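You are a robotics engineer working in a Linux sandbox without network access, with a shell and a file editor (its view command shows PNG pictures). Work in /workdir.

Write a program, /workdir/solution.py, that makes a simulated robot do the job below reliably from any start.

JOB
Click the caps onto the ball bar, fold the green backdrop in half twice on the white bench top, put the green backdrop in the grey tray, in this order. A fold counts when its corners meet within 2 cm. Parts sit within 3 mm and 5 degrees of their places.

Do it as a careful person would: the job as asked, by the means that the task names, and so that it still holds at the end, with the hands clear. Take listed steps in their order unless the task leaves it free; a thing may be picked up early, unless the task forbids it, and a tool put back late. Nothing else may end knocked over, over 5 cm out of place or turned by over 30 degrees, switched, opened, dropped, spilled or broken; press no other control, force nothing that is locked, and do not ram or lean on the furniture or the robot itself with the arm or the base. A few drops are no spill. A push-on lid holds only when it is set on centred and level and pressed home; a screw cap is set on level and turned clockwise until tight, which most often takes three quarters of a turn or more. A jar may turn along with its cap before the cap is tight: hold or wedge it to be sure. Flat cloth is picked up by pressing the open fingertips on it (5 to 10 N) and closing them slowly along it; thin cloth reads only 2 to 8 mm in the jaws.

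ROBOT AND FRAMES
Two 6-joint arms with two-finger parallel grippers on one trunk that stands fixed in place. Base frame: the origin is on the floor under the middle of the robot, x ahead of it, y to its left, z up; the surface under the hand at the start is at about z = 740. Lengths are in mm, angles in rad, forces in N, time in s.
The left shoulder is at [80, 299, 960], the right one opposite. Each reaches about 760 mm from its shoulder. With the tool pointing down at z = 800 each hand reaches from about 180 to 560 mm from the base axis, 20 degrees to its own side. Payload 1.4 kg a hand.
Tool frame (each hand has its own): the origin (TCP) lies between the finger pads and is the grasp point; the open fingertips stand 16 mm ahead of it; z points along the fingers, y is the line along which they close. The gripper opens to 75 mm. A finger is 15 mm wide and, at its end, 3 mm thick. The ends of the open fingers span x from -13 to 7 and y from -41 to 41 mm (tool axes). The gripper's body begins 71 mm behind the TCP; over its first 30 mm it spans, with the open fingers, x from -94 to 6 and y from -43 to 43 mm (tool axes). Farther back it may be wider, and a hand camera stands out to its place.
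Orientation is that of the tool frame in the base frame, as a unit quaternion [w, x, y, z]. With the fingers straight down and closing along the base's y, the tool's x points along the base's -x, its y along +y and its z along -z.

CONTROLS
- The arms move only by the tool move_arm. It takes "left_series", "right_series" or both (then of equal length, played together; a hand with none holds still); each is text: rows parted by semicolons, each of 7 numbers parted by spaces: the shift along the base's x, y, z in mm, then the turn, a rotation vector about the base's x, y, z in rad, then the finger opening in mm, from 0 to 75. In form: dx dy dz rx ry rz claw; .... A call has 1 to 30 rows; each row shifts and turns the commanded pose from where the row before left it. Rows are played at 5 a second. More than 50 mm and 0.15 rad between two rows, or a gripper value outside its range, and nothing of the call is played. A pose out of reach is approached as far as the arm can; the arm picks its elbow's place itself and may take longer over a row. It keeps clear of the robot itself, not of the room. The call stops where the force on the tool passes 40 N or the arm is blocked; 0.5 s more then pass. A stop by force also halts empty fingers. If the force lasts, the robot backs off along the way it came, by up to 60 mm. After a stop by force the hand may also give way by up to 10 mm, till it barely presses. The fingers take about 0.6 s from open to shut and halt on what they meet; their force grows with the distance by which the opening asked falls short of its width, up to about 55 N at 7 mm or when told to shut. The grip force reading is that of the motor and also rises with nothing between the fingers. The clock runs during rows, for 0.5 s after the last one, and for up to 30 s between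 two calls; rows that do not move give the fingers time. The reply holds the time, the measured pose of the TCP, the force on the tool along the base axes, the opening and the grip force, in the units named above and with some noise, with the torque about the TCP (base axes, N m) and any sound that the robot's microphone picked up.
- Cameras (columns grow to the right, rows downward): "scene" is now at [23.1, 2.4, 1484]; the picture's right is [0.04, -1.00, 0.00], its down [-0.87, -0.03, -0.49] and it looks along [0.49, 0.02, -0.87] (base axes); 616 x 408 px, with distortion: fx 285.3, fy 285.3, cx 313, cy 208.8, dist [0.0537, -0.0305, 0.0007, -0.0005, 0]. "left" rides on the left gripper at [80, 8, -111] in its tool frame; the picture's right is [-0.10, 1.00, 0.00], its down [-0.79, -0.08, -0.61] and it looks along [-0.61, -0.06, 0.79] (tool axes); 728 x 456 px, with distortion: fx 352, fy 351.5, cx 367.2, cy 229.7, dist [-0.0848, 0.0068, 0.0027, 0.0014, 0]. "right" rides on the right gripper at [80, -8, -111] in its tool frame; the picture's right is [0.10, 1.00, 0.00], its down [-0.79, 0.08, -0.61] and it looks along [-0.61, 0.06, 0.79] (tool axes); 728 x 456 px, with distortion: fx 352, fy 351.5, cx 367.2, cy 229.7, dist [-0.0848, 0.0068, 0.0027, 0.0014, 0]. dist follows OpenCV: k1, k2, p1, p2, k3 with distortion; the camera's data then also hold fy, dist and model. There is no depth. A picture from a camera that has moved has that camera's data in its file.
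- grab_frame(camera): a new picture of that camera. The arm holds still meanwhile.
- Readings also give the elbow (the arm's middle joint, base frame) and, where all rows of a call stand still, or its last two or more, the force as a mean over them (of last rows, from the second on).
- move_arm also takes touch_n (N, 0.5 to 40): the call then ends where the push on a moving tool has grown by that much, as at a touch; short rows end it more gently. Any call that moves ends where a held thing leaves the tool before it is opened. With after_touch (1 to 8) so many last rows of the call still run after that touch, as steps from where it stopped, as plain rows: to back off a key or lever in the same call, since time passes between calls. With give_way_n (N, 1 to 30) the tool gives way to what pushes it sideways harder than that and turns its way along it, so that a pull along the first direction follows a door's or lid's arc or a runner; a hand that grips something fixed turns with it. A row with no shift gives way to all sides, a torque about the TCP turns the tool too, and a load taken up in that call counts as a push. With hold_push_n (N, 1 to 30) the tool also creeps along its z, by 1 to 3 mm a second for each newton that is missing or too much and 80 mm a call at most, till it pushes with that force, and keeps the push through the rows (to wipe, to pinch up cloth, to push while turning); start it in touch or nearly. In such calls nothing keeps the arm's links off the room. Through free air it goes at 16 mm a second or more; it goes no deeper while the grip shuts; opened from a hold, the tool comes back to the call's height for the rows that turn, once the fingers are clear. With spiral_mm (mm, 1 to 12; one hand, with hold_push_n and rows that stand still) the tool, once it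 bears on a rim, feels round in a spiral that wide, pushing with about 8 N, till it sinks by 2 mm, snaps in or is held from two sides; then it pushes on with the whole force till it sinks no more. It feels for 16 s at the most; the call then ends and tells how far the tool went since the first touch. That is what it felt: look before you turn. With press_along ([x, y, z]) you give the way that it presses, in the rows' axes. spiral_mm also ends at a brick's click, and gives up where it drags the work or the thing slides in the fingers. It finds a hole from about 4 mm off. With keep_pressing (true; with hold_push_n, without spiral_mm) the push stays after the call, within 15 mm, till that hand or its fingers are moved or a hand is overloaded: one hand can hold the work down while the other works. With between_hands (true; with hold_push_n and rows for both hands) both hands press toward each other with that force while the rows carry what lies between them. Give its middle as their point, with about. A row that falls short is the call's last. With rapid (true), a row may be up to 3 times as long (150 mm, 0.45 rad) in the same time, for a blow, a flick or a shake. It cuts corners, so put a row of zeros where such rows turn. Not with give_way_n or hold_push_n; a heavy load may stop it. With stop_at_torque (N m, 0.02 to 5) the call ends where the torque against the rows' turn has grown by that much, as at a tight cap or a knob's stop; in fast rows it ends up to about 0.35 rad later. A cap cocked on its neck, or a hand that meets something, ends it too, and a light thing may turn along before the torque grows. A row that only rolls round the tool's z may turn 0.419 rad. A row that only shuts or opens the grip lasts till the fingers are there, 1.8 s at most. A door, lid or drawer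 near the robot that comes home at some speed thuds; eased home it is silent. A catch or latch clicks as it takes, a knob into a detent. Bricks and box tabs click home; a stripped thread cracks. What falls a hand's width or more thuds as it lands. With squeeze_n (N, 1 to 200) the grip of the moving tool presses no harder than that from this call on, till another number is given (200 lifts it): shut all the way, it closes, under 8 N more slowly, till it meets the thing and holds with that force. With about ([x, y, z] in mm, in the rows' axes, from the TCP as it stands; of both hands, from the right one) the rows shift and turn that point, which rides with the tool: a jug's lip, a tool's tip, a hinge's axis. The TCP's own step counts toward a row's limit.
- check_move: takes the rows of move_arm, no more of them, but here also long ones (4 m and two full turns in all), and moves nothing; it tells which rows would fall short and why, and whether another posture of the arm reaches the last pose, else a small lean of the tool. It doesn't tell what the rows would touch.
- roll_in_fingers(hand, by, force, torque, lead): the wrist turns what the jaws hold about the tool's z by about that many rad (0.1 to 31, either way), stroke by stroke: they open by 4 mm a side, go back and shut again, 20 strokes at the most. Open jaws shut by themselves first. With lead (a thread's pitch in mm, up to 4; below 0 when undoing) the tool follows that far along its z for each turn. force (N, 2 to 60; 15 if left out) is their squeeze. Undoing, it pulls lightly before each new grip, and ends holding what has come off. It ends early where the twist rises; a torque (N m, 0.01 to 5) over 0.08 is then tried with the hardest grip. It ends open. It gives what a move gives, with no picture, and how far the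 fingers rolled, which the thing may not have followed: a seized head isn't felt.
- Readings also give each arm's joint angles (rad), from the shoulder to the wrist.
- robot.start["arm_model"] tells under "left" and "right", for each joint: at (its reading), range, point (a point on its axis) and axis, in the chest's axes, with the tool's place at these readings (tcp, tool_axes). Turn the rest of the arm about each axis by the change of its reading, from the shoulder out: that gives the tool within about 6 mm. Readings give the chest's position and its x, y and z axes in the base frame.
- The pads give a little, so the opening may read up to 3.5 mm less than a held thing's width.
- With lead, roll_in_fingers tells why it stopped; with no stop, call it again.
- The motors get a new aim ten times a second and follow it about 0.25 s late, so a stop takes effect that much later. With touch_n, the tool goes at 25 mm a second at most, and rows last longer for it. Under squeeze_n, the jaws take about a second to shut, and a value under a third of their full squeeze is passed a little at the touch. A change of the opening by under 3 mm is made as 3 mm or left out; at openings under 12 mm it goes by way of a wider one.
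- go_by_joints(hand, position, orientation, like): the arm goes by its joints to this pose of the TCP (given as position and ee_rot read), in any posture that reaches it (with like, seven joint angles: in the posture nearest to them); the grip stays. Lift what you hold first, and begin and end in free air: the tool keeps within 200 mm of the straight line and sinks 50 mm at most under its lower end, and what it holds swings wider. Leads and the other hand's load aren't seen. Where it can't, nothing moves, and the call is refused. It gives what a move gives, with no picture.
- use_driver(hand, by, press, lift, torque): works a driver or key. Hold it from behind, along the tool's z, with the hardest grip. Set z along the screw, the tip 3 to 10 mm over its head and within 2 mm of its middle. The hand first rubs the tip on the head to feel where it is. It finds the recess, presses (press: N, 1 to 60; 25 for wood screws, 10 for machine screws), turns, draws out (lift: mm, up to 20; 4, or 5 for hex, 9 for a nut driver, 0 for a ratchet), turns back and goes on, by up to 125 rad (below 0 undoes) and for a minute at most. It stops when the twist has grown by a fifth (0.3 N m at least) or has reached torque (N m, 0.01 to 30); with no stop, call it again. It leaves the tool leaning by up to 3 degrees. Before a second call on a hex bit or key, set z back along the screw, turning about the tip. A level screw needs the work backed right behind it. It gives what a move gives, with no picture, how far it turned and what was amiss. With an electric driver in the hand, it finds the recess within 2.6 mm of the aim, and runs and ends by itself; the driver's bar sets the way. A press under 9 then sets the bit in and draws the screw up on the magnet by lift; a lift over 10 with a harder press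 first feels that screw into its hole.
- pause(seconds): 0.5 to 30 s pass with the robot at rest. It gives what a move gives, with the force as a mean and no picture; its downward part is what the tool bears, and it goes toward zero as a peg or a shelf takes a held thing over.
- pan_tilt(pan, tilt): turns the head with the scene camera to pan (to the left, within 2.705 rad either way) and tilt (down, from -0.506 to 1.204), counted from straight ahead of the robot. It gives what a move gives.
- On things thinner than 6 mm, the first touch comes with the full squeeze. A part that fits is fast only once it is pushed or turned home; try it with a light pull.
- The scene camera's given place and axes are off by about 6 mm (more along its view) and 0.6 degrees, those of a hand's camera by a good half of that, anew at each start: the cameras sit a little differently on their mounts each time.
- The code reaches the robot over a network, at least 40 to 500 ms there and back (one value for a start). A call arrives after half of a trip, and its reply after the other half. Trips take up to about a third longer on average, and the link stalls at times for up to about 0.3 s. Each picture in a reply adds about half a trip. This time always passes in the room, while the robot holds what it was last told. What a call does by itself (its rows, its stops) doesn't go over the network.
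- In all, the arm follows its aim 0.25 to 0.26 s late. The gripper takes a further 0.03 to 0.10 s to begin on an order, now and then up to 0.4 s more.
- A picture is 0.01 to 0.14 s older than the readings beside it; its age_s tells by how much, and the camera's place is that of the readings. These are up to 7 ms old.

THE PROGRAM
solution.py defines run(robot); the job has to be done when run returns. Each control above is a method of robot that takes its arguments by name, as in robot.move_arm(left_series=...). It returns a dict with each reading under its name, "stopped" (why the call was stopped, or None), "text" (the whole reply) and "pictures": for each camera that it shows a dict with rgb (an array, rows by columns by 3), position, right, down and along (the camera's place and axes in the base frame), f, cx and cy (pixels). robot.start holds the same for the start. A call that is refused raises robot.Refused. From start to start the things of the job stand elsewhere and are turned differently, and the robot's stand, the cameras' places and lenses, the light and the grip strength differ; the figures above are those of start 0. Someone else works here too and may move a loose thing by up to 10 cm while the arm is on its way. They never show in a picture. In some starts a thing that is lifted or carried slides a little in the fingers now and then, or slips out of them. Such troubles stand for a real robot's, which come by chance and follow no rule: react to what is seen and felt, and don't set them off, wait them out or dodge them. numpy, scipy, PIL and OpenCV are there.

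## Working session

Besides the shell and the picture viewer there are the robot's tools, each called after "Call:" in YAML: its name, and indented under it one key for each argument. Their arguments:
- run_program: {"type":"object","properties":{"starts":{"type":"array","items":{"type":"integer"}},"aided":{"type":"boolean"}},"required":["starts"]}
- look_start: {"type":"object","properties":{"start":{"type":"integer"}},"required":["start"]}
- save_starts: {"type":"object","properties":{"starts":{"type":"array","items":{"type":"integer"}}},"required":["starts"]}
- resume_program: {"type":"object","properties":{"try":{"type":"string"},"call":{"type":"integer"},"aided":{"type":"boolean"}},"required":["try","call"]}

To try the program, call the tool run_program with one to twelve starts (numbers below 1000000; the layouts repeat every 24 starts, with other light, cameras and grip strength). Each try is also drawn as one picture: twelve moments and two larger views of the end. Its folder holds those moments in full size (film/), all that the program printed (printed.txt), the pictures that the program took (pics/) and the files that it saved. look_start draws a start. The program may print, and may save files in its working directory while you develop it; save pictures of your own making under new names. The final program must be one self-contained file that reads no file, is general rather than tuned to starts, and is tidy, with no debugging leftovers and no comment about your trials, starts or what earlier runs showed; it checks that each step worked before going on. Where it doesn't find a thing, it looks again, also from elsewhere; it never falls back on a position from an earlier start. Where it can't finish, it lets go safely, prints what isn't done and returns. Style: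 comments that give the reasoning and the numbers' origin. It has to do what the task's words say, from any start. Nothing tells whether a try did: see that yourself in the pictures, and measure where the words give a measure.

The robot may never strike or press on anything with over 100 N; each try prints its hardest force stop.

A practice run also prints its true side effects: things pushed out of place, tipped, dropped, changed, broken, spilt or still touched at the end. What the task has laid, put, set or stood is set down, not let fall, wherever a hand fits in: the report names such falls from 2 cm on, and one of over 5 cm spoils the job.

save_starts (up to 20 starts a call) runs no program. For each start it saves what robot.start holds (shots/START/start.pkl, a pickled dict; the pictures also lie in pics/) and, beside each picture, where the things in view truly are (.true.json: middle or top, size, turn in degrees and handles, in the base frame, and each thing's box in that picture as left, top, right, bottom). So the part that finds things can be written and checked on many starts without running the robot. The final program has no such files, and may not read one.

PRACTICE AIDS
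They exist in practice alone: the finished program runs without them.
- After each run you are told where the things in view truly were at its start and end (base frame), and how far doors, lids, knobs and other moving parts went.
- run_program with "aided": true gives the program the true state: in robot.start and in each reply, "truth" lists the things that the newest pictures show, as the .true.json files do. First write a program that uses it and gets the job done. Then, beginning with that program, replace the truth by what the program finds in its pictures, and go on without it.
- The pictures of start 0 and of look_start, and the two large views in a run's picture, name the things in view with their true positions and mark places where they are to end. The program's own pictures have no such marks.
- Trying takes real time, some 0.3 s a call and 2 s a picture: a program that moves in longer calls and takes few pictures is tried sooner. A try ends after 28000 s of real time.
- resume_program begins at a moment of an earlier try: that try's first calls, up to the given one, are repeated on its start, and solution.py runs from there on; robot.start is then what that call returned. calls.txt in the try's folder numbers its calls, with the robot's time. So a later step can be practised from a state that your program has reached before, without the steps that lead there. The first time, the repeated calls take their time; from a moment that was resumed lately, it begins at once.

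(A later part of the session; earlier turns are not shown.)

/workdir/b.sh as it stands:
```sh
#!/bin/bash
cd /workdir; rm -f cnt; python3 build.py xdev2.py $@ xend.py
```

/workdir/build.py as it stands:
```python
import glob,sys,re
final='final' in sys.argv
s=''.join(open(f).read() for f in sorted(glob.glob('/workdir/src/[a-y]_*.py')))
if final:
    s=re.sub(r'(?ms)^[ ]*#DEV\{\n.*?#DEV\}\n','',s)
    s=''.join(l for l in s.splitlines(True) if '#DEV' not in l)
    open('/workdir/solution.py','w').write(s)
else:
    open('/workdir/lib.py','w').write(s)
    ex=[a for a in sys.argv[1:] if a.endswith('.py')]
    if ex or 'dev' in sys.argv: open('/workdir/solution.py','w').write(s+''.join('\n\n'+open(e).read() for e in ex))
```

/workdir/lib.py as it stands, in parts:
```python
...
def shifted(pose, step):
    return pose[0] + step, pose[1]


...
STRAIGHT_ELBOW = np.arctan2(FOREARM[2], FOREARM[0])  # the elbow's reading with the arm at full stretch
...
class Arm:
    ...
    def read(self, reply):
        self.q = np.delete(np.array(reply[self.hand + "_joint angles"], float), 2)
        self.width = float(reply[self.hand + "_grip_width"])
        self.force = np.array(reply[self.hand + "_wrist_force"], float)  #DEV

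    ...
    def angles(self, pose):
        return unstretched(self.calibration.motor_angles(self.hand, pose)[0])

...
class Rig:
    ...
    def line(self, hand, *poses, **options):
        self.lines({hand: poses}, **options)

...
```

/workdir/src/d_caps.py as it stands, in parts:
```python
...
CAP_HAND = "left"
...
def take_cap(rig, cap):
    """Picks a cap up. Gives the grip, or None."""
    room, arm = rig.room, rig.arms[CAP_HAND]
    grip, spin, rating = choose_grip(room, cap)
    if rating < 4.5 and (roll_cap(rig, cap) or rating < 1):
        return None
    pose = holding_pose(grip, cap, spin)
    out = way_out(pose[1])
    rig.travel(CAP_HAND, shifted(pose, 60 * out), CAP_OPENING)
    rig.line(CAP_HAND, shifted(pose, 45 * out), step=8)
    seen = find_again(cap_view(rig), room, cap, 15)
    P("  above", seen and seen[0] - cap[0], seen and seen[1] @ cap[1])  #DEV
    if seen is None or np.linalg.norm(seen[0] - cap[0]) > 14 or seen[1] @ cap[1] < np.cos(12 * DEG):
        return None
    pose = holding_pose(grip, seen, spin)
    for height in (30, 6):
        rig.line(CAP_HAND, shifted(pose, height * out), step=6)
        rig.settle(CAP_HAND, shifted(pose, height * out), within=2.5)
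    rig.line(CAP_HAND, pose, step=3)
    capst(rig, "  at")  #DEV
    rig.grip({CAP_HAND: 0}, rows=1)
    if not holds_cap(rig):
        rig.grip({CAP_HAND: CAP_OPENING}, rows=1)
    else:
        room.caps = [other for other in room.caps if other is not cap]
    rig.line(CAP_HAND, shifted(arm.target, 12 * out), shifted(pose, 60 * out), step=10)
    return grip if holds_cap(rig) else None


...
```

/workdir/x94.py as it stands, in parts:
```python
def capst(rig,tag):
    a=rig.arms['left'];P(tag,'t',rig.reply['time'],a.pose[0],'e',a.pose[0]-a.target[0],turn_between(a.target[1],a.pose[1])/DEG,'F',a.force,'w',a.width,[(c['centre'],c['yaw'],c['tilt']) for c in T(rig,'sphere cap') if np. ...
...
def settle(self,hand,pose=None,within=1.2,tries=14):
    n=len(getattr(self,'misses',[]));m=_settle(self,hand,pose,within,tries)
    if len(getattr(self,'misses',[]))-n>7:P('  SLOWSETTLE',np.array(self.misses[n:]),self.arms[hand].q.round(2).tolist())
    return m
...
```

```bash
cd /workdir; for d in runs/213_start* runs/216_start220; do echo == $d; grep -h "take\|SLOW\|STOP\|TIGHT\|CAPS DONE\|roll \|  at " $d/log.txt | cut -c1-170; done | head -150
```

```text
== runs/213_start13
  take [-90.   0.   1.] direct -0.8448828241018171 pick 11.767067819041163 11.78885784521777
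  at t 86.1 [335.2 429.3 761.3] e [-1.7  0.5 -1.2] [-0.1  0.3 -0.2] F [-0.8 -0.6  3.2] w 57.9 [([340.0, 428.0, 759.0], 155.0, 90)]
  take [-55.  16.   5.] direct 8.77142085155233 pick 8.77142085155233 11.639397219751357
  at t 143.1 [413.9 457.8 765.4] e [-0.4  0.1 -0.1] [-0.1  0.1 -0.3] F [1.4 0.4 5. ] w 57.6 [([421.0, 440.0, 759.0], 102.0, 90)]
  take [-45.   8.   1.] direct 11.656358747898894 pick 11.65201567458048 11.707064413192834
  at t 203.3 [509.4 447.7 759.6] e [-1.5 -0.3 -2.7] [-0.5  0.4  0.2] F [-0.9  0.8  3.6] w 58.6 [([521.0, 439.0, 759.0], -135.0, 90)]
  take [115.   0.   1.] direct -9.0 pick 11.967502071355678 11.969875549286076
  at t 259.4 [623.1 380.4 759.7] e [-1.5 -0.4 -1. ] [ 0.   0.7 -0.2] F [2.6 0.3 6.7] w 57.9 [([630.0, 377.0, 759.0], 15.0, 90)]
  take [-45.   8.   1.] direct 11.563572542482754 pick 11.543058028708291 11.605160484614037
  at t 308.7 [514.2 382.6 760.5] e [ 0.2  0.6 -0.9] [-0.2  0.   0.3] F [0.4 1.1 2.9] w 57.9 [([521.0, 370.0, 759.0], -157.0, 90)]
  take [165.   0.   5.] direct -9.0 pick -0.4245233801561007 -0.4245233801561007
  roll [-0.6  0.8 -0. ] 0.876849843633126 -2.135429239569674 3.5103842016733555 34.0 0.0 20.0 [ 1.6 66.  60. ]
  take [145.   0.   1.] direct -9.0 pick -0.9484689606308212 -0.547276487845982
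  roll [-0.2  1.  -0. ] 11.909135137384146 -0.6806417663023496 5.303751479047328 26.0 0.0 20.0 [-6. 46. 90.]
  take [140. -16.  10.] direct -9.0 pick 11.375063491440246 11.375063491440246
  at t 444.0 [732.9 395.3 763. ] e [-0.4 -1.2 -2.2] [0.2 0.3 0.1] F [-8.2 -1.6  6.4] w 58.2 [([764.0, 394.0, 759.0], 83.0, 90)]
  take [60.  8.  5.] direct 11.670269874760836 pick 11.667197276114672 11.819941741272705
  at t 489.9 [398.7 419.4 764.2] e [-0.8 -0.7 -0.8] [0.1 0.2 0.2] F [-7.  -3.9  2.7] w 57.8 [([401.0, 409.0, 759.0], 158.0, 90)]
CAPS DONE 558.0
== runs/213_start15
  take [105.   8.   1.] direct -0.425110131526322 pick 11.699155914388431 11.712268331408454
  at t 68.3 [356.6 366.  760.7] e [ 1.4 -0.3  0.2] [-0.2 -0.6  0.1] F [-0.1  1.4  3.7] w 57.9 [([350.0, 372.0, 759.0], -45.0, 90)]
  take [90.  8.  1.] direct -9.0 pick 11.98225182710275 11.983144541825947
  at t 116.8 [453.8 441.5 762.5] e [-0.7 -0.   0.6] [0.1 0.1 0.2] F [-1.8 -1.2  3.3] w 57.9 [([447.0, 442.0, 759.0], 16.0, 90)]
  take [60.  8. 10.] direct 11.71668881179017 pick 11.711965491693919 11.71668881179017
  at t 162.4 [449.  413.  769.6] e [-0.3  0.3 -0.8] [-0.   0.1  0.1] F [-0.7 -0.1  2.7] w 57.6 [([449.0, 404.0, 759.0], 0.0, 90)]
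  take [-45.   8.   1.] direct 11.641401616485677 pick 11.883109459147455 11.88939134205095
  at t 208.4 [569.2 385.2 759.6] e [-1.9  0.1 -1.3] [ 0.2 -0.  -0.2] F [ 0.5 -0.3  4. ] w 58.2 [([578.0, 387.0, 759.0], 165.0, 90)]
  take [-45.   8.   1.] direct 11.494860955185642 pick 11.470287039621324 11.607931912046528
  at t 256.4 [357.8 374.3 760.2] e [-0.3  2.3 -0.1] [ 0.4 -0.2  0.1] F [0.8 1.1 3.5] w 57.9 [([360.0, 366.0, 759.0], -158.0, 90)]
  take [-15.  16.  10.] direct -44.88533320844872 pick -44.88533320844872 -44.88533320844872
  roll [-0.9  0.5  0. ] -5.007024306143793 -85.00548229331899 2.9124738693490784 34.0 -12.0 30.0 [ 12.1  70.  -60. ]
  take [-15.  16.  10.] direct -27.286923331342237 pick -27.286923331342237 -27.286923331342237
  roll [-0.9  0.5  0. ] 0.7267069314933242 -66.64965678280822 1.0803356857898052 34.0 -12.0 24.0 [ 12.7  62.  -60. ]
  take [-15.  16.  10.] direct -5.997829990589798 pick -5.997829990589798 -5.997829990589798
  roll [-0.9  0.5  0. ] 4.338453362302718 -44.681357741171865 1.5444717831297048 34.0 -12.0 20.0 [ 4. 62. 30.]
  take [-30.   8.   1.] direct -0.3963979656847434 pick -0.7691525197361193 -0.3963979656847434
  roll [-0.8  0.6  0. ] 1.169710684598222 -11.55704449300098 2.988124090033363 34.0 0.0 20.0 [15.2 62.  60. ]
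  take [-40.   0.   1.] direct 1.2889270898894987 pick -1.102063122767924 1.2889270898894987
  roll [-0.8  0.6  0. ] 1.0676206950190006 -2.160399232737171 4.048513187927834 34.0 0.0 20.0 [ 6.5 54.  30. ]
  take [-45.   8.   5.] direct -0.29300188127891236 pick -0.29300188127891236 -0.29300188127891236
  roll [-0.8  0.6  0. ] 12.95783269942482 -1.725150950645177 4.773571356940938 26.0 0.0 20.0 [19.9 42.  60. ]
STOPPED stopped in row 15 (left hand): the arm was blocked; the commanded pose is now the measured one
  take [-65.   8.   1.] direct -0.3798262653202081 pick -1.5461516870869654 -0.27351594233739907
  roll [-0.8  0.6  0. ] 13.131491610449451 -1.7198302965456127 4.081192919113061 26.0 0.0 20.0 [10.4 34.  90. ]
  take [-45.   0.   1.] direct 8.659229732753877 pick 8.659229732753877 11.821584621122676
  at t 529.9 [642.3 444.  758.7] e [-1.4  1.7 -2. ] [-0.1 -0.1  0.3] F [ 0.6 -1.   2.3] w 57.6 [([642.0, 445.0, 759.0], 143.0, 90)]
CAPS DONE 562.1
== runs/213_start220
  take [-50.  16.   1.] direct 11.571962912195282 pick 11.746152001761551 11.849086584977032
  at t 70.2 [368.2 424.4 759.2] e [-2.6 -0.2  0. ] [0.1 0.3 0.1] F [-4.6 -1.2  4. ] w 58.0 [([381.0, 436.0, 759.0], -113.0, 90)]
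  take [90.  8.  1.] direct -9.0 pick 11.972169820337374 11.974685572644384
  at t 124.2 [462.3 396.4 759.7] e [-0.4 -0.9 -0.3] [-0.1 -0.1  0. ] F [-10.4  -2.1   2.2] w 58.0 [([459.0, 395.0, 759.0], 19.0, 90)]
  take [-45.   8.   1.] direct 11.495318776857452 pick 11.474994727171687 11.597814284499638
  at t 171.9 [432.3 406.6 761.7] e [-0.9 -5.3  1. ] [-0.1  0.3 -0.4] F [-5.3 -3.8  3.1] w 58.5 [([440.0, 403.0, 759.0], -158.0, 90)]
  take [100.   0.  10.] direct -9.0 pick 9.248384538891992 9.248384538891992
  SLOWSETTLE [ 3.3  3.5  6.1  5.   4.4 14.   8.8  8.4  8.4  8.7  8.3  7.8  7.7  7.4] [-0.06, 1.29, 0.62, 0.8, 1.56, 0.94]
  at t 239.3 [662.1 304.3 780.1] e [ 5.8 -0.3 12.1] [-0.6 -1.8 -0.1] F [-15.1  -1.7   4.1] w 58.0 [([703.0, 280.0, 759.0], -32.0, 90)]
  take [-40.  16.  10.] direct 7.929389038317643 pick 7.929389038317643 7.929389038317643
  SLOWSETTLE [ 8.1 16.6  5.7 26.4  8.6 34.  12.4  4.2  8.9  9.2  9.2] [-0.02, 1.38, 0.66, 0.18, 1.39, -0.56]
  at t 278.5 [750.1 314.7 763.6] e [-0.5 -0.6 -1.6] [ 0.1 -0.1  0.1] F [-17.8  -0.9   3.1] w 57.5 [([773.0, 303.0, 759.0], 151.0, 90)]
  take [150. -16.  10.] direct -70.46627858677981 pick -70.46627858677981 -70.46627858677981
  roll [-0.9  0.5 -0. ] -28.740144993683792 -112.24188915983034 2.3978808661937023 34.0 12.0 30.0 [  4.7  70.  -60. ]
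  take [150. -16.  10.] direct -36.47950165522464 pick -36.47950165522464 -36.47950165522464
  roll [-0.9  0.5 -0. ] 0.7652664505726516 -78.16032900960867 2.9542501672754575 34.0 0.0 26.0 [-14.3  54.   90. ]
  take [150. -16.  10.] direct -10.515501131181377 pick -10.515501131181377 -10.515501131181377
  roll [-0.9  0.5 -0. ] 9.999700696238586 -52.320645537444456 2.447557956747005 34.0 0.0 20.0 [-13.4  42.   90. ]
  take [-120.  -16.   10.] direct -9.0 pick 5.68898885109158 5.68898885109158
  SLOWSETTLE [ 3.   3.5 15.8 10.9 16.6 12.2  7.  28.1] [0.26, 1.48, 0.43, 0.86, 2.06, -1.85]
  at t 434.9 [685.5 263.2 766. ] e [-3.8  0.7  0.1] [0.5 1.5 0.4] F [12.5 -3.9 -1.6] w 58.0 [([704.0, 278.0, 759.0], -30.0, 89)]
  take [-50.  16.   5.] direct 11.720447810256339 pick 11.542685619404974 11.830438568479584
  at t 479.0 [395.6 383.9 760.9] e [-2.3  0.8 -1.5] [0.2 0.1 0.1] F [-4.5 -0.9  4. ] w 57.8 [([408.0, 401.0, 759.0], 154.0, 90)]
CAPS DONE 511.6
== runs/213_start224
  take [55.  0.  1.] direct 7.0 pick 5.56952833557124 11.749449142466421
  at t 70.7 [392.2 357.8 763.2] e [-0.2  0.8  0.2] [-0.5 -0.   0.2] F [ 1.  -0.4  3.4] w 58.1 [([396.0, 356.0, 759.0], -61.0, 90)]
  take [-90.   8.   1.] direct -0.7855424774903106 pick 11.845700616045859 11.850654200214562
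  at t 128.2 [505.9 355.8 760.9] e [-0.7 -0.5 -1.2] [-0.1  0.3 -0.1] F [-12.4  -0.6   2.7] w 57.7 [([517.0, 349.0, 759.0], 155.0, 90)]
  TIGHT 10.017878186217445 [-20, -19, -24, -24, -22, -25, -23, -3, -23, -3, -10, -18, -20, -20, -24, -24, -25, -26] [-0.1  1.   1.1  1.2  1.6  0.3] [ 0.  -0.2  1.5  1.   
STOPPED there is no clear way
  TIGHT 10.017878186217445 [-20, -19, -24, -24, -22, -25, -23, -3, -23, -3, -10, -18, -20, -20, -24, -24, -25, -26] [-0.1  1.   1.1  1.2  1.6  0.3] [ 0.  -0.2  1.5  1.   
STOPPED there is no clear way
  TIGHT 10.017878186217445 [-20, -19, -24, -24, -22, -25, -23, -3, -23, -3, -10, -18, -20, -20, -24, -24, -25, -26] [-0.1  1.   1.1  1.2  1.6  0.3] [ 0.  -0.2  1.5  1.   
STOPPED there is no clear way
  TIGHT 10.017878186217445 [-20, -19, -24, -24, -22, -25, -23, -3, -23, -3, -10, -18, -20, -20, -24, -24, -25, -26] [-0.1  1.   1.1  1.2  1.6  0.3] [ 0.  -0.2  1.5  1.   
STOPPED there is no clear way
  TIGHT 10.017878186217445 [-20, -19, -24, -24, -22, -25, -23, -3, -23, -3, -10, -18, -20, -20, -24, -24, -25, -26] [-0.1  1.   1.1  1.2  1.6  0.3] [ 0.  -0.2  1.5  1.   
STOPPED there is no clear way
  TIGHT 10.017878186217445 [-20, -19, -24, -24, -22, -25, -23, -3, -23, -3, -10, -18, -20, -20, -24, -24, -25, -26] [-0.1  1.   1.1  1.2  1.6  0.3] [ 0.  -0.2  1.5  1.   
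STOPPED there is no clear way
  TIGHT 10.017878186217445 [-20, -19, -24, -24, -22, -25, -23, -3, -23, -3, -10, -18, -20, -20, -24, -24, -25, -26] [-0.1  1.   1.1  1.2  1.6  0.3] [ 0.  -0.2  1.5  1.   
STOPPED there is no clear way
EXC Failure('not all caps would click on') ["run:rig=Rig(robot);get_bearings(rig);click_caps(rig);P('CAPS DONE',rig.rep", 'click_caps:raise Failure("not all caps would cl
== runs/213_start28
  take [-50.  16.   1.] direct 11.573218751116938 pick 11.74251392350856 11.844208131177046
  at t 79.4 [370.4 423.2 759.1] e [-1.4  0.4 -1.4] [-0.2  0.3  0.3] F [0.5 0.8 5. ] w 58.1 [([381.0, 436.0, 759.0], -113.0, 90)]
  take [90.  8.  1.] direct -9.0 pick 11.971145851052913 11.973754394138966
  at t 135.0 [462.9 395.8 761. ] e [-0.2 -0.4  0.3] [ 0.   0.  -0.1] F [0.6 0.6 2.8] w 58.1 [([459.0, 395.0, 759.0], 19.0, 90)]
  take [105.   8.  10.] direct -9.0 pick 10.523653348535873 10.526830163148206
  at t 192.5 [657.5 314.  767.9] e [-1.8  0.6 -0.2] [-0.   0.3  0.1] F [3.  1.3 6.7] w 57.6 [([662.0, 305.0, 759.0], 58.0, 90)]
  take [-45.   8.   1.] direct 11.574785706119183 pick 11.57064208643343 11.596556609481686
  at t 240.0 [589.1 369.5 757. ] e [-3.2  0.3 -2.7] [-0.4  0.8  0.3] F [-5.5 -2.   4.3] w 57.9 [([597.0, 364.0, 759.0], 23.0, 90)]
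  take [-45.   8.   1.] direct 11.50051591462547 pick 11.481089846417909 11.600771771207112
  at t 307.0 [437.8 409.8 758. ] e [-2.2 -0.6 -2.4] [-0.5  0.5 -0. ] F [-1.3 -2.2  3.3] w 57.6 [([446.0, 405.0, 759.0], 22.0, 90)]
  take [-40.  16.  10.] direct 8.678163628954167 pick 8.678163628954167 8.678163628954167
  at t 373.4 [752.9 312.7 762.4] e [ 3.4  1.3 -3.2] [ 0.1 -0.5  0.2] F [-7.6 -0.6  2.6] w 58.1 [([773.0, 303.0, 759.0], 151.0, 90)]
CAPS DONE 411.3
== runs/213_start32
  take [65. 16.  5.] direct 7.816040898961211 pick 7.638064817034167 11.747314528485337
  at t 67.9 [402.4 344.  767.9] e [0.5 0.1 1. ] [ 0.  -0.1  0.1] F [1.5 1.6 3.3] w 58.0 [([396.0, 356.0, 759.0], -61.0, 90)]
  take [-90.   8.   1.] direct -1.3140144475166382 pick 11.84620114494274 11.851132643387501
  at t 124.5 [506.3 355.6 760.5] e [-0.4  0.1 -0.6] [0.1 0.1 0.4] F [1.1 0.5 3.4] w 57.6 [([517.0, 349.0, 759.0], 155.0, 90)]
  TIGHT 9.413117337021845 [-19, -18, -21, -20, -23, -21, -18, 1, -18, -8, -17, -14, -19, -19, -21, -21, -25, -22] [-0.1  0.9  1.1  1.1  1.6  0.3] [ 0.  -0.2  1.5  1.   1.
STOPPED there is no clear way
  TIGHT 9.413117337021845 [-19, -18, -21, -20, -23, -21, -18, 1, -18, -8, -17, -14, -19, -19, -21, -21, -25, -22] [-0.1  0.9  1.1  1.1  1.6  0.3] [ 0.  -0.2  1.5  1.   1.
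STOPPED there is no clear way
  TIGHT 9.413117337021845 [-19, -18, -21, -20, -23, -21, -18, 1, -18, -8, -17, -14, -19, -19, -21, -21, -25, -22] [-0.1  0.9  1.1  1.1  1.6  0.3] [ 0.  -0.2  1.5  1.   1.
STOPPED there is no clear way
  TIGHT 9.413117337021845 [-19, -18, -21, -20, -23, -21, -18, 1, -18, -8, -17, -14, -19, -19, -21, -21, -25, -22] [-0.1  0.9  1.1  1.1  1.6  0.3] [ 0.  -0.2  1.5  1.   1.
STOPPED there is no clear way
  TIGHT 9.413117337021845 [-19, -18, -21, -20, -23, -21, -18, 1, -18, -8, -17, -14, -19, -19, -21, -21, -25, -22] [-0.1  0.9  1.1  1.1  1.6  0.3] [ 0.  -0.2  1.5  1.   1.
STOPPED there is no clear way
  TIGHT 9.413117337021845 [-19, -18, -21, -20, -23, -21, -18, 1, -18, -8, -17, -14, -19, -19, -21, -21, -25, -22] [-0.1  0.9  1.1  1.1  1.6  0.3] [ 0.  -0.2  1.5  1.   1.
STOPPED there is no clear way
  TIGHT 9.413117337021845 [-19, -18, -21, -20, -23, -21, -18, 1, -18, -8, -17, -14, -19, -19, -21, -21, -25, -22] [-0.1  0.9  1.1  1.1  1.6  0.3] [ 0.  -0.2  1.5  1.   1.
STOPPED there is no clear way
EXC Failure('not all caps would click on') ["run:rig=Rig(robot);get_bearings(rig);click_caps(rig);P('CAPS DONE',rig.rep", 'click_caps:raise Failure("not all caps would cl
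== runs/213_start39
  take [105.   0.   1.] direct -0.7774935912108836 pick 11.694146304455067 11.714137981227218
  at t 67.1 [352.1 373.2 760. ] e [ 2.  -0.4 -0.7] [-0.1 -0.2  0.1] F [-0.1  1.6  3.9] w 58.0 [([350.0, 372.0, 759.0], -45.0, 90)]
  take [-50.   8.  10.] direct 8.704489043007094 pick 9.23691224695357 11.565427195061886
  at t 132.2 [435.1 353.3 765.8] e [ 0.8  0.9 -1.2] [ 0.2 -0.2 -0. ] F [2.2 1.  3.8] w 57.7 [([437.0, 341.0, 759.0], 16.0, 90)]
  take [-45.   8.   1.] direct 11.64056473339817 pick 11.882510565390696 11.888868940739904
  at t 188.7 [564.8 389.4 756.1] e [-2.5  1.4 -3.5] [-0.   0.5  0.2] F [-6.6 -2.8  3.2] w 57.9 [([578.0, 387.0, 759.0], 165.0, 90)]
  take [-45.   8.   1.] direct 11.501422829746419 pick 11.478017413302513 11.61068305153008
  at t 257.2 [364.  379.9 759.8] e [ 1.4  2.1 -0.6] [ 0.8 -0.5  0.1] F [-1.3 -2.2  3.9] w 57.9 [([367.0, 371.0, 759.0], 23.0, 90)]
  SLOWSETTLE [6.1 5.6 4.5 3.8 3.6 3.8 3.6 3.6] [0.38, 0.96, 1.33, 1.29, 2.32, -1.0]
  take [-20.  16.  10.] direct -45.740612253640904 pick -45.740612253640904 -45.740612253640904
  roll [-0.9  0.5  0. ] -5.668671126141474 -86.0139551001699 3.9207672923572012 34.0 -12.0 30.0 [ 12.4  70.  -60. ]
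  take [-20.  16.  10.] direct -11.206564876885771 pick -11.206564876885771 -11.206564876885771
  roll [-0.9  0.5  0. ] 2.0964031860979544 -50.84596901937137 2.9381985923076743 34.0 -12.0 22.0 [ 3.8 62.  30. ]
  take [-40.  16.  10.] direct 5.90098911191008 pick 5.90098911191008 5.90098911191008
  at t 386.7 [709.4 350.4 770.5] e [0.7 1.6 6.1] [-0.2 -0.6  0.4] F [ 0.9 -0.9  1.7] w 57.6 [([722.0, 366.0, 759.0], -34.0, 90)]
CAPS DONE 434.6
== runs/213_start4
  take [-50.  16.   1.] direct 11.572260201186085 pick 11.7435468518894 11.844562574870316
  at t 66.0 [369.5 422.3 758.7] e [-2.  -1.1 -1.8] [-0.1  0.6  0.1] F [ 0.9 -0.6  4.5] w 58.1 [([381.0, 436.0, 759.0], -113.0, 90)]
  take [90.  8.  1.] direct -9.0 pick 11.971656528439983 11.974216974853476
  at t 115.3 [462.9 396.4 760.5] e [-0.2 -1.3  0.6] [ 0.2  0.1 -0.1] F [0.  1.  2.5] w 58.1 [([459.0, 395.0, 759.0], 19.0, 90)]
```

```bash
cd /workdir; python3 - <<'E'
p='src/d_caps.py'
s=open(p).read()
old="""    for height in (30, 6):
        rig.line(CAP_HAND, shifted(pose, height * out), step=6)
        rig.settle(CAP_HAND, shifted(pose, height * out), within=2.5)
"""
new="""    # A nearly straight arm answers trimming with jumps of a cm or two, which would knock the cap away.
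    steady = arm.angles(pose)[2] > STRAIGHT_ELBOW + 0.5
    for height in (30, 6):
        rig.line(CAP_HAND, shifted(pose, height * out), step=6 if steady else 3)
        capst(rig, "  h%d q2 %.2f" % (height, arm.q[2])) if not steady else 0  #DEV
        if steady:
            rig.settle(CAP_HAND, shifted(pose, height * out), within=2.5)
"""
assert old in s
open(p,'w').write(s.replace(old,new))
E
./b.sh x94.py
```

```text
(no output)
```

Call:
run_program:
  starts: [4,28,52,76,100,220,8,32,80,224,13,39]
  aided: true

```text
start 4: the program ran to its end; ended at 342 s after 201 calls; force stops 0; side effects: none; picture: runs/217_start4/film.png
truly, at the start (base frame, mm): sphere cap middle [381.0, 436.0, 759.0], turned -113.0 degrees; sphere cap middle [459.0, 395.0, 759.0], turned 19.0 degrees; sphere cap middle [662.0, 305.0, 759.0], turned 58.0 degrees; sphere cap middle [773.0, 303.0, 759.0], turned 151.0 degrees; green backdrop middle [551.0, 37.0, 741.0], its own corners [[384.0, 213.0, 741.0], [413.0, -165.0, 741.0], [720.0, -139.0, 741.0], [687.0, 237.0, 742.0]], 99% lying open; white bench top top [598.0, -295.0, 740.0], turned -90.0 degrees; tray top [534.0, -341.0, 744.0], turned -90.0 degrees; ball bar middle [483.0, 290.0, 771.0], turned -90.0 degrees
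truly, at the end (base frame, mm): sphere cap middle [588.0, 289.0, 783.0], turned -104.0 degrees; sphere cap middle [518.0, 289.0, 783.0], turned -78.0 degrees; sphere cap middle [448.0, 289.0, 783.0], turned -72.0 degrees; sphere cap middle [378.0, 289.0, 783.0], turned -57.0 degrees; green backdrop middle [551.0, 37.0, 741.0], its own corners [[384.0, 213.0, 741.0], [413.0, -165.0, 741.0], [720.0, -139.0, 741.0], [687.0, 237.0, 742.0]], 99% lying open; white bench top top [598.0, -295.0, 740.0], turned -90.0 degrees; tray top [534.0, -341.0, 744.0], turned -90.0 degrees; ball bar middle [483.0, 289.0, 771.0], turned -90.0 degrees; grey tray middle [534.0, -341.0, 752.0], turned -90.0 degrees

start 28: the program ran to its end; ended at 396 s after 200 calls; force stops 0; side effects: none; picture: runs/217_start28/film.png
truly, at the start (base frame, mm): sphere cap middle [381.0, 436.0, 759.0], turned -113.0 degrees; sphere cap middle [459.0, 395.0, 759.0], turned 19.0 degrees; sphere cap middle [662.0, 305.0, 759.0], turned 58.0 degrees; sphere cap middle [773.0, 303.0, 759.0], turned 151.0 degrees; green backdrop middle [551.0, 37.0, 741.0], its own corners [[384.0, 213.0, 741.0], [413.0, -165.0, 741.0], [720.0, -139.0, 741.0], [687.0, 237.0, 742.0]], 99% lying open; white bench top top [598.0, -295.0, 740.0], turned -90.0 degrees; tray top [534.0, -341.0, 744.0], turned -90.0 degrees; ball bar middle [483.0, 290.0, 771.0], turned -90.0 degrees
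truly, at the end (base frame, mm): sphere cap middle [588.0, 290.0, 783.0], turned -105.0 degrees; sphere cap middle [518.0, 290.0, 783.0], turned -106.0 degrees; sphere cap middle [448.0, 290.0, 783.0], turned -70.0 degrees; sphere cap middle [378.0, 290.0, 783.0], turned -61.0 degrees; green backdrop middle [551.0, 37.0, 741.0], its own corners [[384.0, 213.0, 741.0], [413.0, -165.0, 741.0], [720.0, -139.0, 741.0], [687.0, 237.0, 742.0]], 99% lying open; white bench top top [598.0, -295.0, 740.0], turned -90.0 degrees; tray top [534.0, -341.0, 744.0], turned -90.0 degrees; ball bar middle [483.0, 290.0, 771.0], turned -90.0 degrees; grey tray middle [534.0, -341.0, 752.0], turned -90.0 degrees

start 52: the program ran to its end; ended at 385 s after 189 calls; force stops 0; side effects: none; picture: runs/217_start52/film.png
truly, at the start (base frame, mm): sphere cap middle [381.0, 436.0, 759.0], turned -113.0 degrees; sphere cap middle [459.0, 395.0, 759.0], turned 19.0 degrees; sphere cap middle [662.0, 306.0, 759.0], turned 58.0 degrees; sphere cap middle [773.0, 304.0, 759.0], turned 151.0 degrees; green backdrop middle [551.0, 37.0, 741.0], its own corners [[384.0, 213.0, 741.0], [413.0, -165.0, 741.0], [720.0, -139.0, 741.0], [687.0, 238.0, 742.0]], 99% lying open; white bench top top [598.0, -295.0, 740.0], turned -90.0 degrees; tray top [534.0, -341.0, 744.0], turned -90.0 degrees; ball bar middle [483.0, 290.0, 771.0], turned -90.0 degrees
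truly, at the end (base frame, mm): sphere cap middle [588.0, 290.0, 783.0], turned -108.0 degrees; sphere cap middle [518.0, 290.0, 783.0], turned -77.0 degrees; sphere cap middle [448.0, 290.0, 783.0], turned -77.0 degrees; sphere cap middle [378.0, 290.0, 783.0], turned -57.0 degrees; green backdrop middle [551.0, 37.0, 741.0], its own corners [[384.0, 213.0, 741.0], [413.0, -165.0, 741.0], [720.0, -139.0, 741.0], [687.0, 238.0, 742.0]], 99% lying open; white bench top top [598.0, -295.0, 740.0], turned -90.0 degrees; tray top [534.0, -341.0, 744.0], turned -90.0 degrees; ball bar middle [483.0, 290.0, 771.0], turned -90.0 degrees

start 76: the program ran to its end; ended at 372 s after 207 calls; force stops 0; side effects: none; picture: runs/217_start76/film.png
truly, at the start (base frame, mm): sphere cap middle [381.0, 436.0, 759.0], turned -113.0 degrees; sphere cap middle [459.0, 395.0, 759.0], turned 19.0 degrees; sphere cap middle [662.0, 305.0, 759.0], turned 58.0 degrees; sphere cap middle [773.0, 303.0, 759.0], turned 151.0 degrees; green backdrop middle [551.0, 37.0, 741.0], its own corners [[384.0, 213.0, 741.0], [413.0, -165.0, 741.0], [720.0, -139.0, 741.0], [687.0, 237.0, 742.0]], 99% lying open; white bench top top [598.0, -295.0, 740.0], turned -90.0 degrees; tray top [534.0, -341.0, 744.0], turned -90.0 degrees; ball bar middle [483.0, 290.0, 771.0], turned -90.0 degrees
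truly, at the end (base frame, mm): sphere cap middle [588.0, 290.0, 783.0], turned -122.0 degrees; sphere cap middle [518.0, 290.0, 783.0], turned -105.0 degrees; sphere cap middle [448.0, 290.0, 783.0], turned -41.0 degrees; sphere cap middle [378.0, 290.0, 783.0], turned -60.0 degrees; green backdrop middle [551.0, 37.0, 741.0], its own corners [[384.0, 213.0, 741.0], [413.0, -165.0, 741.0], [720.0, -139.0, 741.0], [687.0, 237.0, 742.0]], 99% lying open; white bench top top [598.0, -295.0, 740.0], turned -90.0 degrees; tray top [534.0, -341.0, 744.0], turned -90.0 degrees; ball bar middle [483.0, 290.0, 771.0], turned -90.0 degrees; grey tray middle [534.0, -341.0, 752.0], turned -90.0 degrees

start 100: the program ran to its end; ended at 320 s after 191 calls; force stops 0; side effects: none; picture: runs/217_start100/film.png
truly, at the start (base frame, mm): sphere cap middle [381.0, 436.0, 759.0], turned -113.0 degrees; sphere cap middle [459.0, 395.0, 759.0], turned 19.0 degrees; sphere cap middle [662.0, 305.0, 759.0], turned 58.0 degrees; sphere cap middle [773.0, 303.0, 759.0], turned 151.0 degrees; green backdrop middle [551.0, 37.0, 741.0], its own corners [[384.0, 213.0, 741.0], [413.0, -165.0, 741.0], [720.0, -139.0, 741.0], [687.0, 237.0, 742.0]], 99% lying open; white bench top top [598.0, -295.0, 740.0], turned -90.0 degrees; tray top [534.0, -341.0, 744.0], turned -90.0 degrees; ball bar middle [483.0, 290.0, 771.0], turned -90.0 degrees
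truly, at the end (base frame, mm): sphere cap middle [588.0, 289.0, 783.0], turned -107.0 degrees; sphere cap middle [518.0, 290.0, 783.0], turned -105.0 degrees; sphere cap middle [448.0, 290.0, 783.0], turned -78.0 degrees; sphere cap middle [378.0, 290.0, 783.0], turned -59.0 degrees; green backdrop middle [551.0, 37.0, 741.0], its own corners [[384.0, 213.0, 741.0], [413.0, -165.0, 741.0], [720.0, -139.0, 741.0], [687.0, 237.0, 742.0]], 99% lying open; white bench top top [598.0, -295.0, 740.0], turned -90.0 degrees; tray top [534.0, -341.0, 744.0], turned -90.0 degrees; ball bar middle [483.0, 290.0, 771.0], turned -90.0 degrees; grey tray middle [534.0, -341.0, 752.0], turned -90.0 degrees

start 220: the program ran to its end; ended at 384 s after 221 calls; force stops 0; side effects: none; picture: runs/217_start220/film.png
truly, at the start (base frame, mm): sphere cap middle [381.0, 436.0, 759.0], turned -113.0 degrees; sphere cap middle [459.0, 395.0, 759.0], turned 19.0 degrees; sphere cap middle [662.0, 305.0, 759.0], turned 58.0 degrees; sphere cap middle [773.0, 303.0, 759.0], turned 151.0 degrees; green backdrop middle [551.0, 37.0, 741.0], its own corners [[384.0, 213.0, 741.0], [413.0, -165.0, 741.0], [720.0, -139.0, 741.0], [687.0, 237.0, 742.0]], 99% lying open; white bench top top [598.0, -295.0, 740.0], turned -90.0 degrees; tray top [534.0, -341.0, 744.0], turned -90.0 degrees; ball bar middle [483.0, 290.0, 771.0], turned -90.0 degrees
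truly, at the end (base frame, mm): sphere cap middle [588.0, 290.0, 783.0], turned -105.0 degrees; sphere cap middle [518.0, 290.0, 783.0], turned -103.0 degrees; sphere cap middle [448.0, 290.0, 783.0], turned -79.0 degrees; sphere cap middle [378.0, 290.0, 783.0], turned -118.0 degrees; green backdrop middle [551.0, 37.0, 741.0], its own corners [[384.0, 213.0, 741.0], [413.0, -165.0, 741.0], [720.0, -139.0, 741.0], [687.0, 237.0, 742.0]], 99% lying open; white bench top top [598.0, -295.0, 740.0], turned -90.0 degrees; tray top [534.0, -341.0, 744.0], turned -90.0 degrees; ball bar middle [483.0, 290.0, 771.0], turned -90.0 degrees; grey tray middle [534.0, -341.0, 752.0], turned -90.0 degrees

start 8: the program ran to its end; ended at 453 s after 238 calls; force stops 0; side effects: none; picture: runs/217_start8/film.png
truly, at the start (base frame, mm): sphere cap middle [396.0, 356.0, 759.0], turned -61.0 degrees; sphere cap middle [517.0, 349.0, 759.0], turned 155.0 degrees; sphere cap middle [564.0, 278.0, 759.0], turned 156.0 degrees; sphere cap middle [723.0, 272.0, 759.0], turned 1.0 degrees; green backdrop middle [544.0, -51.0, 741.0], its own corners [[375.0, 124.0, 741.0], [408.0, -254.0, 741.0], [714.0, -226.0, 741.0], [679.0, 150.0, 742.0]], 99% lying open; white bench top top [648.0, -395.0, 740.0], turned -90.0 degrees; tray top [537.0, -461.0, 744.0], turned -85.0 degrees; ball bar middle [533.0, 190.0, 771.0], turned -90.0 degrees
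truly, at the end (base frame, mm): sphere cap middle [498.0, 190.0, 783.0], turned 172.0 degrees; sphere cap middle [428.0, 190.0, 783.0], turned -110.0 degrees; sphere cap middle [638.0, 190.0, 783.0], turned 109.0 degrees; sphere cap middle [568.0, 190.0, 783.0], turned 77.0 degrees; green backdrop middle [544.0, -51.0, 741.0], its own corners [[375.0, 124.0, 741.0], [408.0, -254.0, 741.0], [714.0, -226.0, 741.0], [679.0, 150.0, 742.0]], 99% lying open; white bench top top [648.0, -395.0, 740.0], turned -90.0 degrees; tray top [537.0, -461.0, 744.0], turned -85.0 degrees; ball bar middle [533.0, 190.0, 771.0], turned -90.0 degrees; red reject bin middle [110.0, 561.0, 1010.0], turned 0.0 degrees; grey tray middle [537.0, -461.0, 752.0], turned -85.0 degrees

start 32: the program ran to its end; ended at 397 s after 233 calls; force stops 0; side effects: none; picture: runs/217_start32/film.png
truly, at the start (base frame, mm): sphere cap middle [396.0, 356.0, 759.0], turned -61.0 degrees; sphere cap middle [517.0, 349.0, 759.0], turned 155.0 degrees; sphere cap middle [564.0, 278.0, 759.0], turned 156.0 degrees; sphere cap middle [723.0, 272.0, 759.0], turned 1.0 degrees; green backdrop middle [544.0, -51.0, 741.0], its own corners [[375.0, 124.0, 741.0], [408.0, -254.0, 741.0], [714.0, -226.0, 741.0], [679.0, 150.0, 742.0]], 99% lying open; white bench top top [648.0, -395.0, 740.0], turned -90.0 degrees; tray top [537.0, -461.0, 744.0], turned -85.0 degrees; ball bar middle [533.0, 190.0, 771.0], turned -90.0 degrees; red reject bin middle [110.0, 561.0, 1010.0], turned 0.0 degrees
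truly, at the end (base frame, mm): sphere cap middle [428.0, 190.0, 783.0], turned 175.0 degrees; sphere cap middle [568.0, 190.0, 783.0], turned -60.0 degrees; sphere cap middle [638.0, 190.0, 783.0], turned 110.0 degrees; sphere cap middle [498.0, 190.0, 783.0], turned 71.0 degrees; green backdrop middle [544.0, -51.0, 741.0], its own corners [[375.0, 124.0, 741.0], [408.0, -254.0, 741.0], [714.0, -226.0, 741.0], [679.0, 150.0, 742.0]], 99% lying open; white bench top top [648.0, -395.0, 740.0], turned -90.0 degrees; tray top [537.0, -461.0, 744.0], turned -85.0 degrees; ball bar middle [533.0, 190.0, 771.0], turned -90.0 degrees; red reject bin middle [110.0, 561.0, 1010.0], turned 0.0 degrees; grey tray middle [537.0, -461.0, 752.0], turned -85.0 degrees

start 80: the program ran to its end; ended at 397 s after 243 calls; force stops 0; side effects: none; picture: runs/217_start80/film.png
truly, at the start (base frame, mm): sphere cap middle [396.0, 356.0, 759.0], turned -61.0 degrees; sphere cap middle [517.0, 349.0, 759.0], turned 155.0 degrees; sphere cap middle [564.0, 278.0, 759.0], turned 156.0 degrees; sphere cap middle [723.0, 272.0, 759.0], turned 1.0 degrees; green backdrop middle [544.0, -51.0, 741.0], its own corners [[375.0, 124.0, 741.0], [408.0, -254.0, 741.0], [714.0, -226.0, 741.0], [679.0, 150.0, 742.0]], 99% lying open; white bench top top [648.0, -395.0, 740.0], turned -90.0 degrees; tray top [537.0, -461.0, 744.0], turned -85.0 degrees; ball bar middle [533.0, 190.0, 771.0], turned -90.0 degrees; red reject bin middle [110.0, 561.0, 1010.0], turned 0.0 degrees
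truly, at the end (base frame, mm): sphere cap middle [428.0, 190.0, 783.0], turned 175.0 degrees; sphere cap middle [568.0, 190.0, 783.0], turned 91.0 degrees; sphere cap middle [638.0, 190.0, 783.0], turned 112.0 degrees; sphere cap middle [498.0, 190.0, 783.0], turned 162.0 degrees; green backdrop middle [544.0, -51.0, 741.0], its own corners [[375.0, 124.0, 741.0], [408.0, -254.0, 741.0], [714.0, -226.0, 741.0], [679.0, 150.0, 742.0]], 99% lying open; white bench top top [648.0, -395.0, 740.0], turned -90.0 degrees; tray top [537.0, -461.0, 744.0], turned -85.0 degrees; ball bar middle [533.0, 190.0, 771.0], turned -90.0 degrees; red reject bin middle [110.0, 561.0, 1010.0], turned 0.0 degrees

start 224: the program ran to its end; ended at 394 s after 227 calls; force stops 0; side effects: none; picture: runs/217_start224/film.png
truly, at the start (base frame, mm): sphere cap middle [396.0, 356.0, 759.0], turned -61.0 degrees; sphere cap middle [517.0, 349.0, 759.0], turned 155.0 degrees; sphere cap middle [564.0, 278.0, 759.0], turned 156.0 degrees; sphere cap middle [723.0, 272.0, 759.0], turned 1.0 degrees; green backdrop middle [544.0, -51.0, 741.0], its own corners [[375.0, 124.0, 741.0], [408.0, -254.0, 741.0], [714.0, -226.0, 741.0], [679.0, 150.0, 742.0]], 99% lying open; white bench top top [648.0, -395.0, 740.0], turned -90.0 degrees; tray top [537.0, -461.0, 744.0], turned -85.0 degrees; ball bar middle [533.0, 190.0, 771.0], turned -90.0 degrees; red reject bin middle [110.0, 561.0, 1010.0], turned 0.0 degrees
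truly, at the end (base frame, mm): sphere cap middle [498.0, 190.0, 783.0], turned 168.0 degrees; sphere cap middle [428.0, 190.0, 783.0], turned -136.0 degrees; sphere cap middle [638.0, 190.0, 783.0], turned 111.0 degrees; sphere cap middle [568.0, 190.0, 783.0], turned 99.0 degrees; green backdrop middle [544.0, -51.0, 741.0], its own corners [[375.0, 124.0, 741.0], [408.0, -254.0, 741.0], [714.0, -226.0, 741.0], [679.0, 150.0, 742.0]], 99% lying open; white bench top top [648.0, -395.0, 740.0], turned -90.0 degrees; tray top [537.0, -461.0, 744.0], turned -85.0 degrees; ball bar middle [533.0, 190.0, 771.0], turned -90.0 degrees; red reject bin middle [110.0, 561.0, 1010.0], turned 0.0 degrees; grey tray middle [537.0, -461.0, 752.0], turned -85.0 degrees

start 13: the program ran to its end; ended at 571 s after 271 calls; force stops 0; side effects: none; picture: runs/217_start13/film.png
truly, at the start (base frame, mm): sphere cap middle [421.0, 440.0, 759.0], turned 102.0 degrees; sphere cap middle [780.0, 318.0, 759.0], turned 35.0 degrees; sphere cap middle [340.0, 428.0, 759.0], turned 155.0 degrees; sphere cap middle [630.0, 377.0, 759.0], turned 15.0 degrees; green backdrop middle [499.0, 43.0, 741.0], its own corners [[338.0, 225.0, 741.0], [354.0, -154.0, 741.0], [662.0, -140.0, 741.0], [642.0, 238.0, 742.0]], 99% lying open; white bench top top [598.0, -295.0, 740.0], turned -90.0 degrees; tray top [487.0, -348.0, 744.0], turned -90.0 degrees; ball bar middle [483.0, 290.0, 771.0], turned -90.0 degrees; grey tray middle [487.0, -348.0, 752.0], turned -90.0 degrees
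truly, at the end (base frame, mm): sphere cap middle [518.0, 289.0, 783.0], turned -109.0 degrees; sphere cap middle [378.0, 289.0, 783.0], turned 74.0 degrees; sphere cap middle [588.0, 289.0, 783.0], turned -103.0 degrees; sphere cap middle [448.0, 289.0, 783.0], turned -76.0 degrees; green backdrop middle [499.0, 43.0, 741.0], its own corners [[338.0, 225.0, 741.0], [354.0, -154.0, 741.0], [662.0, -140.0, 741.0], [642.0, 238.0, 742.0]], 99% lying open; white bench top top [598.0, -295.0, 740.0], turned -90.0 degrees; tray top [487.0, -348.0, 744.0], turned -90.0 degrees; ball bar middle [483.0, 289.0, 771.0], turned -90.0 degrees; grey tray middle [487.0, -348.0, 752.0], turned -90.0 degrees

start 39: the program ran to its end; ended at 533 s after 277 calls; force stops 0; side effects: none; picture: runs/217_start39/film.png
truly, at the start (base frame, mm): sphere cap middle [350.0, 372.0, 759.0], turned -45.0 degrees; sphere cap middle [578.0, 387.0, 759.0], turned 165.0 degrees; sphere cap middle [447.0, 442.0, 759.0], turned 16.0 degrees; sphere cap middle [781.0, 329.0, 759.0], turned -118.0 degrees; green backdrop middle [533.0, 34.0, 741.0], its own corners [[368.0, 212.0, 741.0], [393.0, -166.0, 741.0], [700.0, -145.0, 741.0], [672.0, 233.0, 742.0]], 99% lying open; white bench top top [598.0, -295.0, 740.0], turned -90.0 degrees; tray top [506.0, -340.0, 744.0], turned -98.0 degrees; ball bar middle [483.0, 290.0, 771.0], turned -90.0 degrees
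truly, at the end (base frame, mm): sphere cap middle [448.0, 290.0, 783.0], turned -98.0 degrees; sphere cap middle [518.0, 290.0, 783.0], turned -97.0 degrees; sphere cap middle [588.0, 290.0, 783.0], turned 168.0 degrees; sphere cap middle [378.0, 290.0, 783.0], turned -134.0 degrees; green backdrop middle [533.0, 34.0, 741.0], its own corners [[368.0, 212.0, 741.0], [393.0, -166.0, 741.0], [700.0, -145.0, 741.0], [672.0, 233.0, 742.0]], 99% lying open; white bench top top [598.0, -295.0, 740.0], turned -90.0 degrees; tray top [506.0, -340.0, 744.0], turned -98.0 degrees; ball bar middle [483.0, 290.0, 771.0], turned -90.0 degrees; grey tray middle [506.0, -340.0, 752.0], turned -98.0 degrees; hexagon post middle [451.0, -546.0, 776.0], turned -90.0 degrees
```

```bash
cd /workdir; for d in runs/217_start*; do echo == $d; grep -h -A1 "  h6 q2" $d/log.txt | grep -v "^--" | sed 's/\[(\[.*//' | cut -c1-120; grep -c "SLOW\|STOP\|TIGHT" $d/log.txt; done | head -90
```

```text
== runs/217_start100
  h6 q2 0.60 t 203.1 [655.1 309.6 773.2] e [ 1.9  1.1 -1. ] [-0.2 -0.3 -0.2] F [-16.6  -0.6   1.5] w 57.9 
  at t 204.4 [654.1 309.5 767.4] e [-0.9  2.1 -1.1] [-0.3  0.1 -0.2] F [-11.1  -0.7   2.3] w 57.9 
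  h6 q2 0.59 t 290.6 [746.7 309.  769. ] e [-1.3 -0.5 -3.2] [-0.2  0.7 -0.2] F [-12.3  -0.8   2.9] w 58.1 
  at t 292.0 [747.4 310.4 763.7] e [-1.4 -0.4 -2.7] [-0.2  0.7 -0.1] F [-16.6  -1.2   4.4] w 58.1 
0
== runs/217_start13
0
== runs/217_start220
  h6 q2 0.63 t 219.0 [653.9 308.  772.2] e [-0.4 -0.8 -1.5] [-0.1  0.2 -0.1] F [-15.   -2.1   2. ] w 58.0 
  at t 220.4 [659.3 307.9 768.1] e [3.3 0.2 0.1] [-0.  -0.6 -0.2] F [-15.4   0.1   3.3] w 58.0 
  h6 q2 0.63 t 350.6 [739.8 283.8 767. ] e [ 0.6  0.9 -4.1] [-0.2  0.9  0.2] F [-17.1  -0.7   3.1] w 57.8 
  at t 352.0 [741.3 284.9 764.6] e [ 1.6  1.1 -0.6] [-0.2  0.4  0.2] F [-9.4 -0.7  3.7] w 57.8 
0
== runs/217_start224
0
== runs/217_start28
  h6 q2 0.64 t 254.1 [652.6 307.9 771.9] e [-0.2  0.1 -2. ] [ 0.1  0.1 -0. ] F [-15.7  -1.    2.6] w 57.9 
  at t 255.7 [654.3 307.9 767.6] e [-0.3  1.2 -0.6] [0.1 0.1 0.2] F [-5.5  1.   2.9] w 57.9 
  h6 q2 0.66 t 359.4 [743.9 311.  767.4] e [-3.8  1.  -4.8] [ 0.1  0.8 -0.1] F [-15.9  -1.1   3.1] w 57.4 
  at t 361.0 [746.2 311.5 764. ] e [-2.3  0.1 -2.4] [ 0.1  0.4 -0.1] F [-16.2  -0.5   3.4] w 57.4 
0
== runs/217_start32
1
== runs/217_start39
  h6 q2 0.71 t 498.3 [675.3 467.1 758.2] e [-4.7  1.1 -8.8] [-0.6  1.  -0.1] F [-4.4 -0.7  1.9] w 57.5 
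  at t 499.8 [677.7 468.2 758. ] e [-2.3  2.2 -3. ] [-0.3  0.3 -0. ] F [-4.6 -0.6  5.1] w 57.5 
0
== runs/217_start4
  h6 q2 0.62 t 218.9 [653.  307.8 771.1] e [-0.6  1.  -2.6] [ 0.2  0.1 -0.3] F [-15.8  -0.1   1.2] w 58.1 
  at t 220.3 [660.1 304.9 768.7] e [ 4.6 -0.8  0.6] [ 0.4 -1.  -0.2] F [-16.2  -0.6   1.4] w 58.1 
  h6 q2 0.63 t 310.3 [745.6 311.8 765.7] e [-2.2  0.2 -4.9] [-0.1  0.6 -0.3] F [-17.1  -1.4   3. ] w 58.1 
  at t 311.7 [748.5 313.4 763.4] e [ 0.   0.4 -1.4] [-0.1 -0.1 -0.3] F [-10.1  -0.8   3.8] w 58.1 
0
== runs/217_start52
  h6 q2 0.62 t 241.7 [656.5 305.9 771.6] e [ 2.7 -0.2 -2.1] [-0.  -0.4  0.1] F [-15.7  -1.7   1.6] w 57.8 
  at t 243.4 [659.7 305.6 768.9] e [4.1 0.5 0.9] [-0.  -0.8  0.2] F [-16.6   0.6   2.4] w 58.1 
  h6 q2 0.66 t 346.7 [746.1 305.8 765.9] e [-2.2 -1.8 -5.6] [-0.   0.6  0. ] F [-15.4  -1.3   4.3] w 58.1 
  at t 348.4 [747.7 306.4 763.2] e [-1.3 -2.5 -2.4] [-0.1  0.3 -0.1] F [-16.9  -0.7   4.1] w 58.1 
0
== runs/217_start76
  h6 q2 0.65 t 242.8 [651.9 309.9 770.3] e [-1.1  2.  -3.6] [ 0.1  0.1 -0. ] F [-15.6  -1.8   1.7] w 58.0 
  at t 244.3 [652.9 308.9 767.7] e [-1.9  2.  -0.6] [ 0.1  0.1 -0.1] F [-17.7  -0.2   3.1] w 58.0 
  h6 q2 0.65 t 339.1 [743.7 313.5 765.5] e [-3.   2.7 -6.2] [-0.2  0.9  0. ] F [-16.8  -0.9   3.9] w 58.4 
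  at t 340.6 [748.3 315.1 762.9] e [ 0.9  2.9 -3. ] [-0.4 -0.1 -0.1] F [-15.   -1.4   4.4] w 58.4 
0
== runs/217_start8
2
== runs/217_start80
3
```

```bash
cd /workdir; python3 build.py final; python3 chk.py | grep -v "unused local" | head -4; wc solution.py; cp solution.py sol_v2.py; grep -n "DEV\|P(\|truth\|capst" solution.py | head; sed -n 1,24p solution.py
```

```text
unused top []
unused attrs []
max len 120 []
35 def turn_between(start, end):
  2427  15874 121320 solution.py
"""Clicks the caps onto the ball bar, folds the backdrop twice and puts it in the tray.

The arms' readings are degrees wrong, so the hand cameras first calibrate them on the bar and
on the cloth. Everything else is planned from pictures, and after each step a new picture of
the bench decides what comes next: a thing that has been moved or has slipped is taken again.
"""

import cv2
import numpy as np
from scipy.spatial.transform import Rotation

# --------------------------------------------------------------------------------------
# Geometry. Lengths are in mm, angles in rad, and a pose is a pair (position, 3x3 axes).
# --------------------------------------------------------------------------------------

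BENCH_Z = 740.0
UP = np.array([0.0, 0.0, 1.0])
SIDE = {"left": 1.0, "right": -1.0}
DEG = np.pi / 180


class Failure(Exception):
    """A step of the job cannot be finished."""
```

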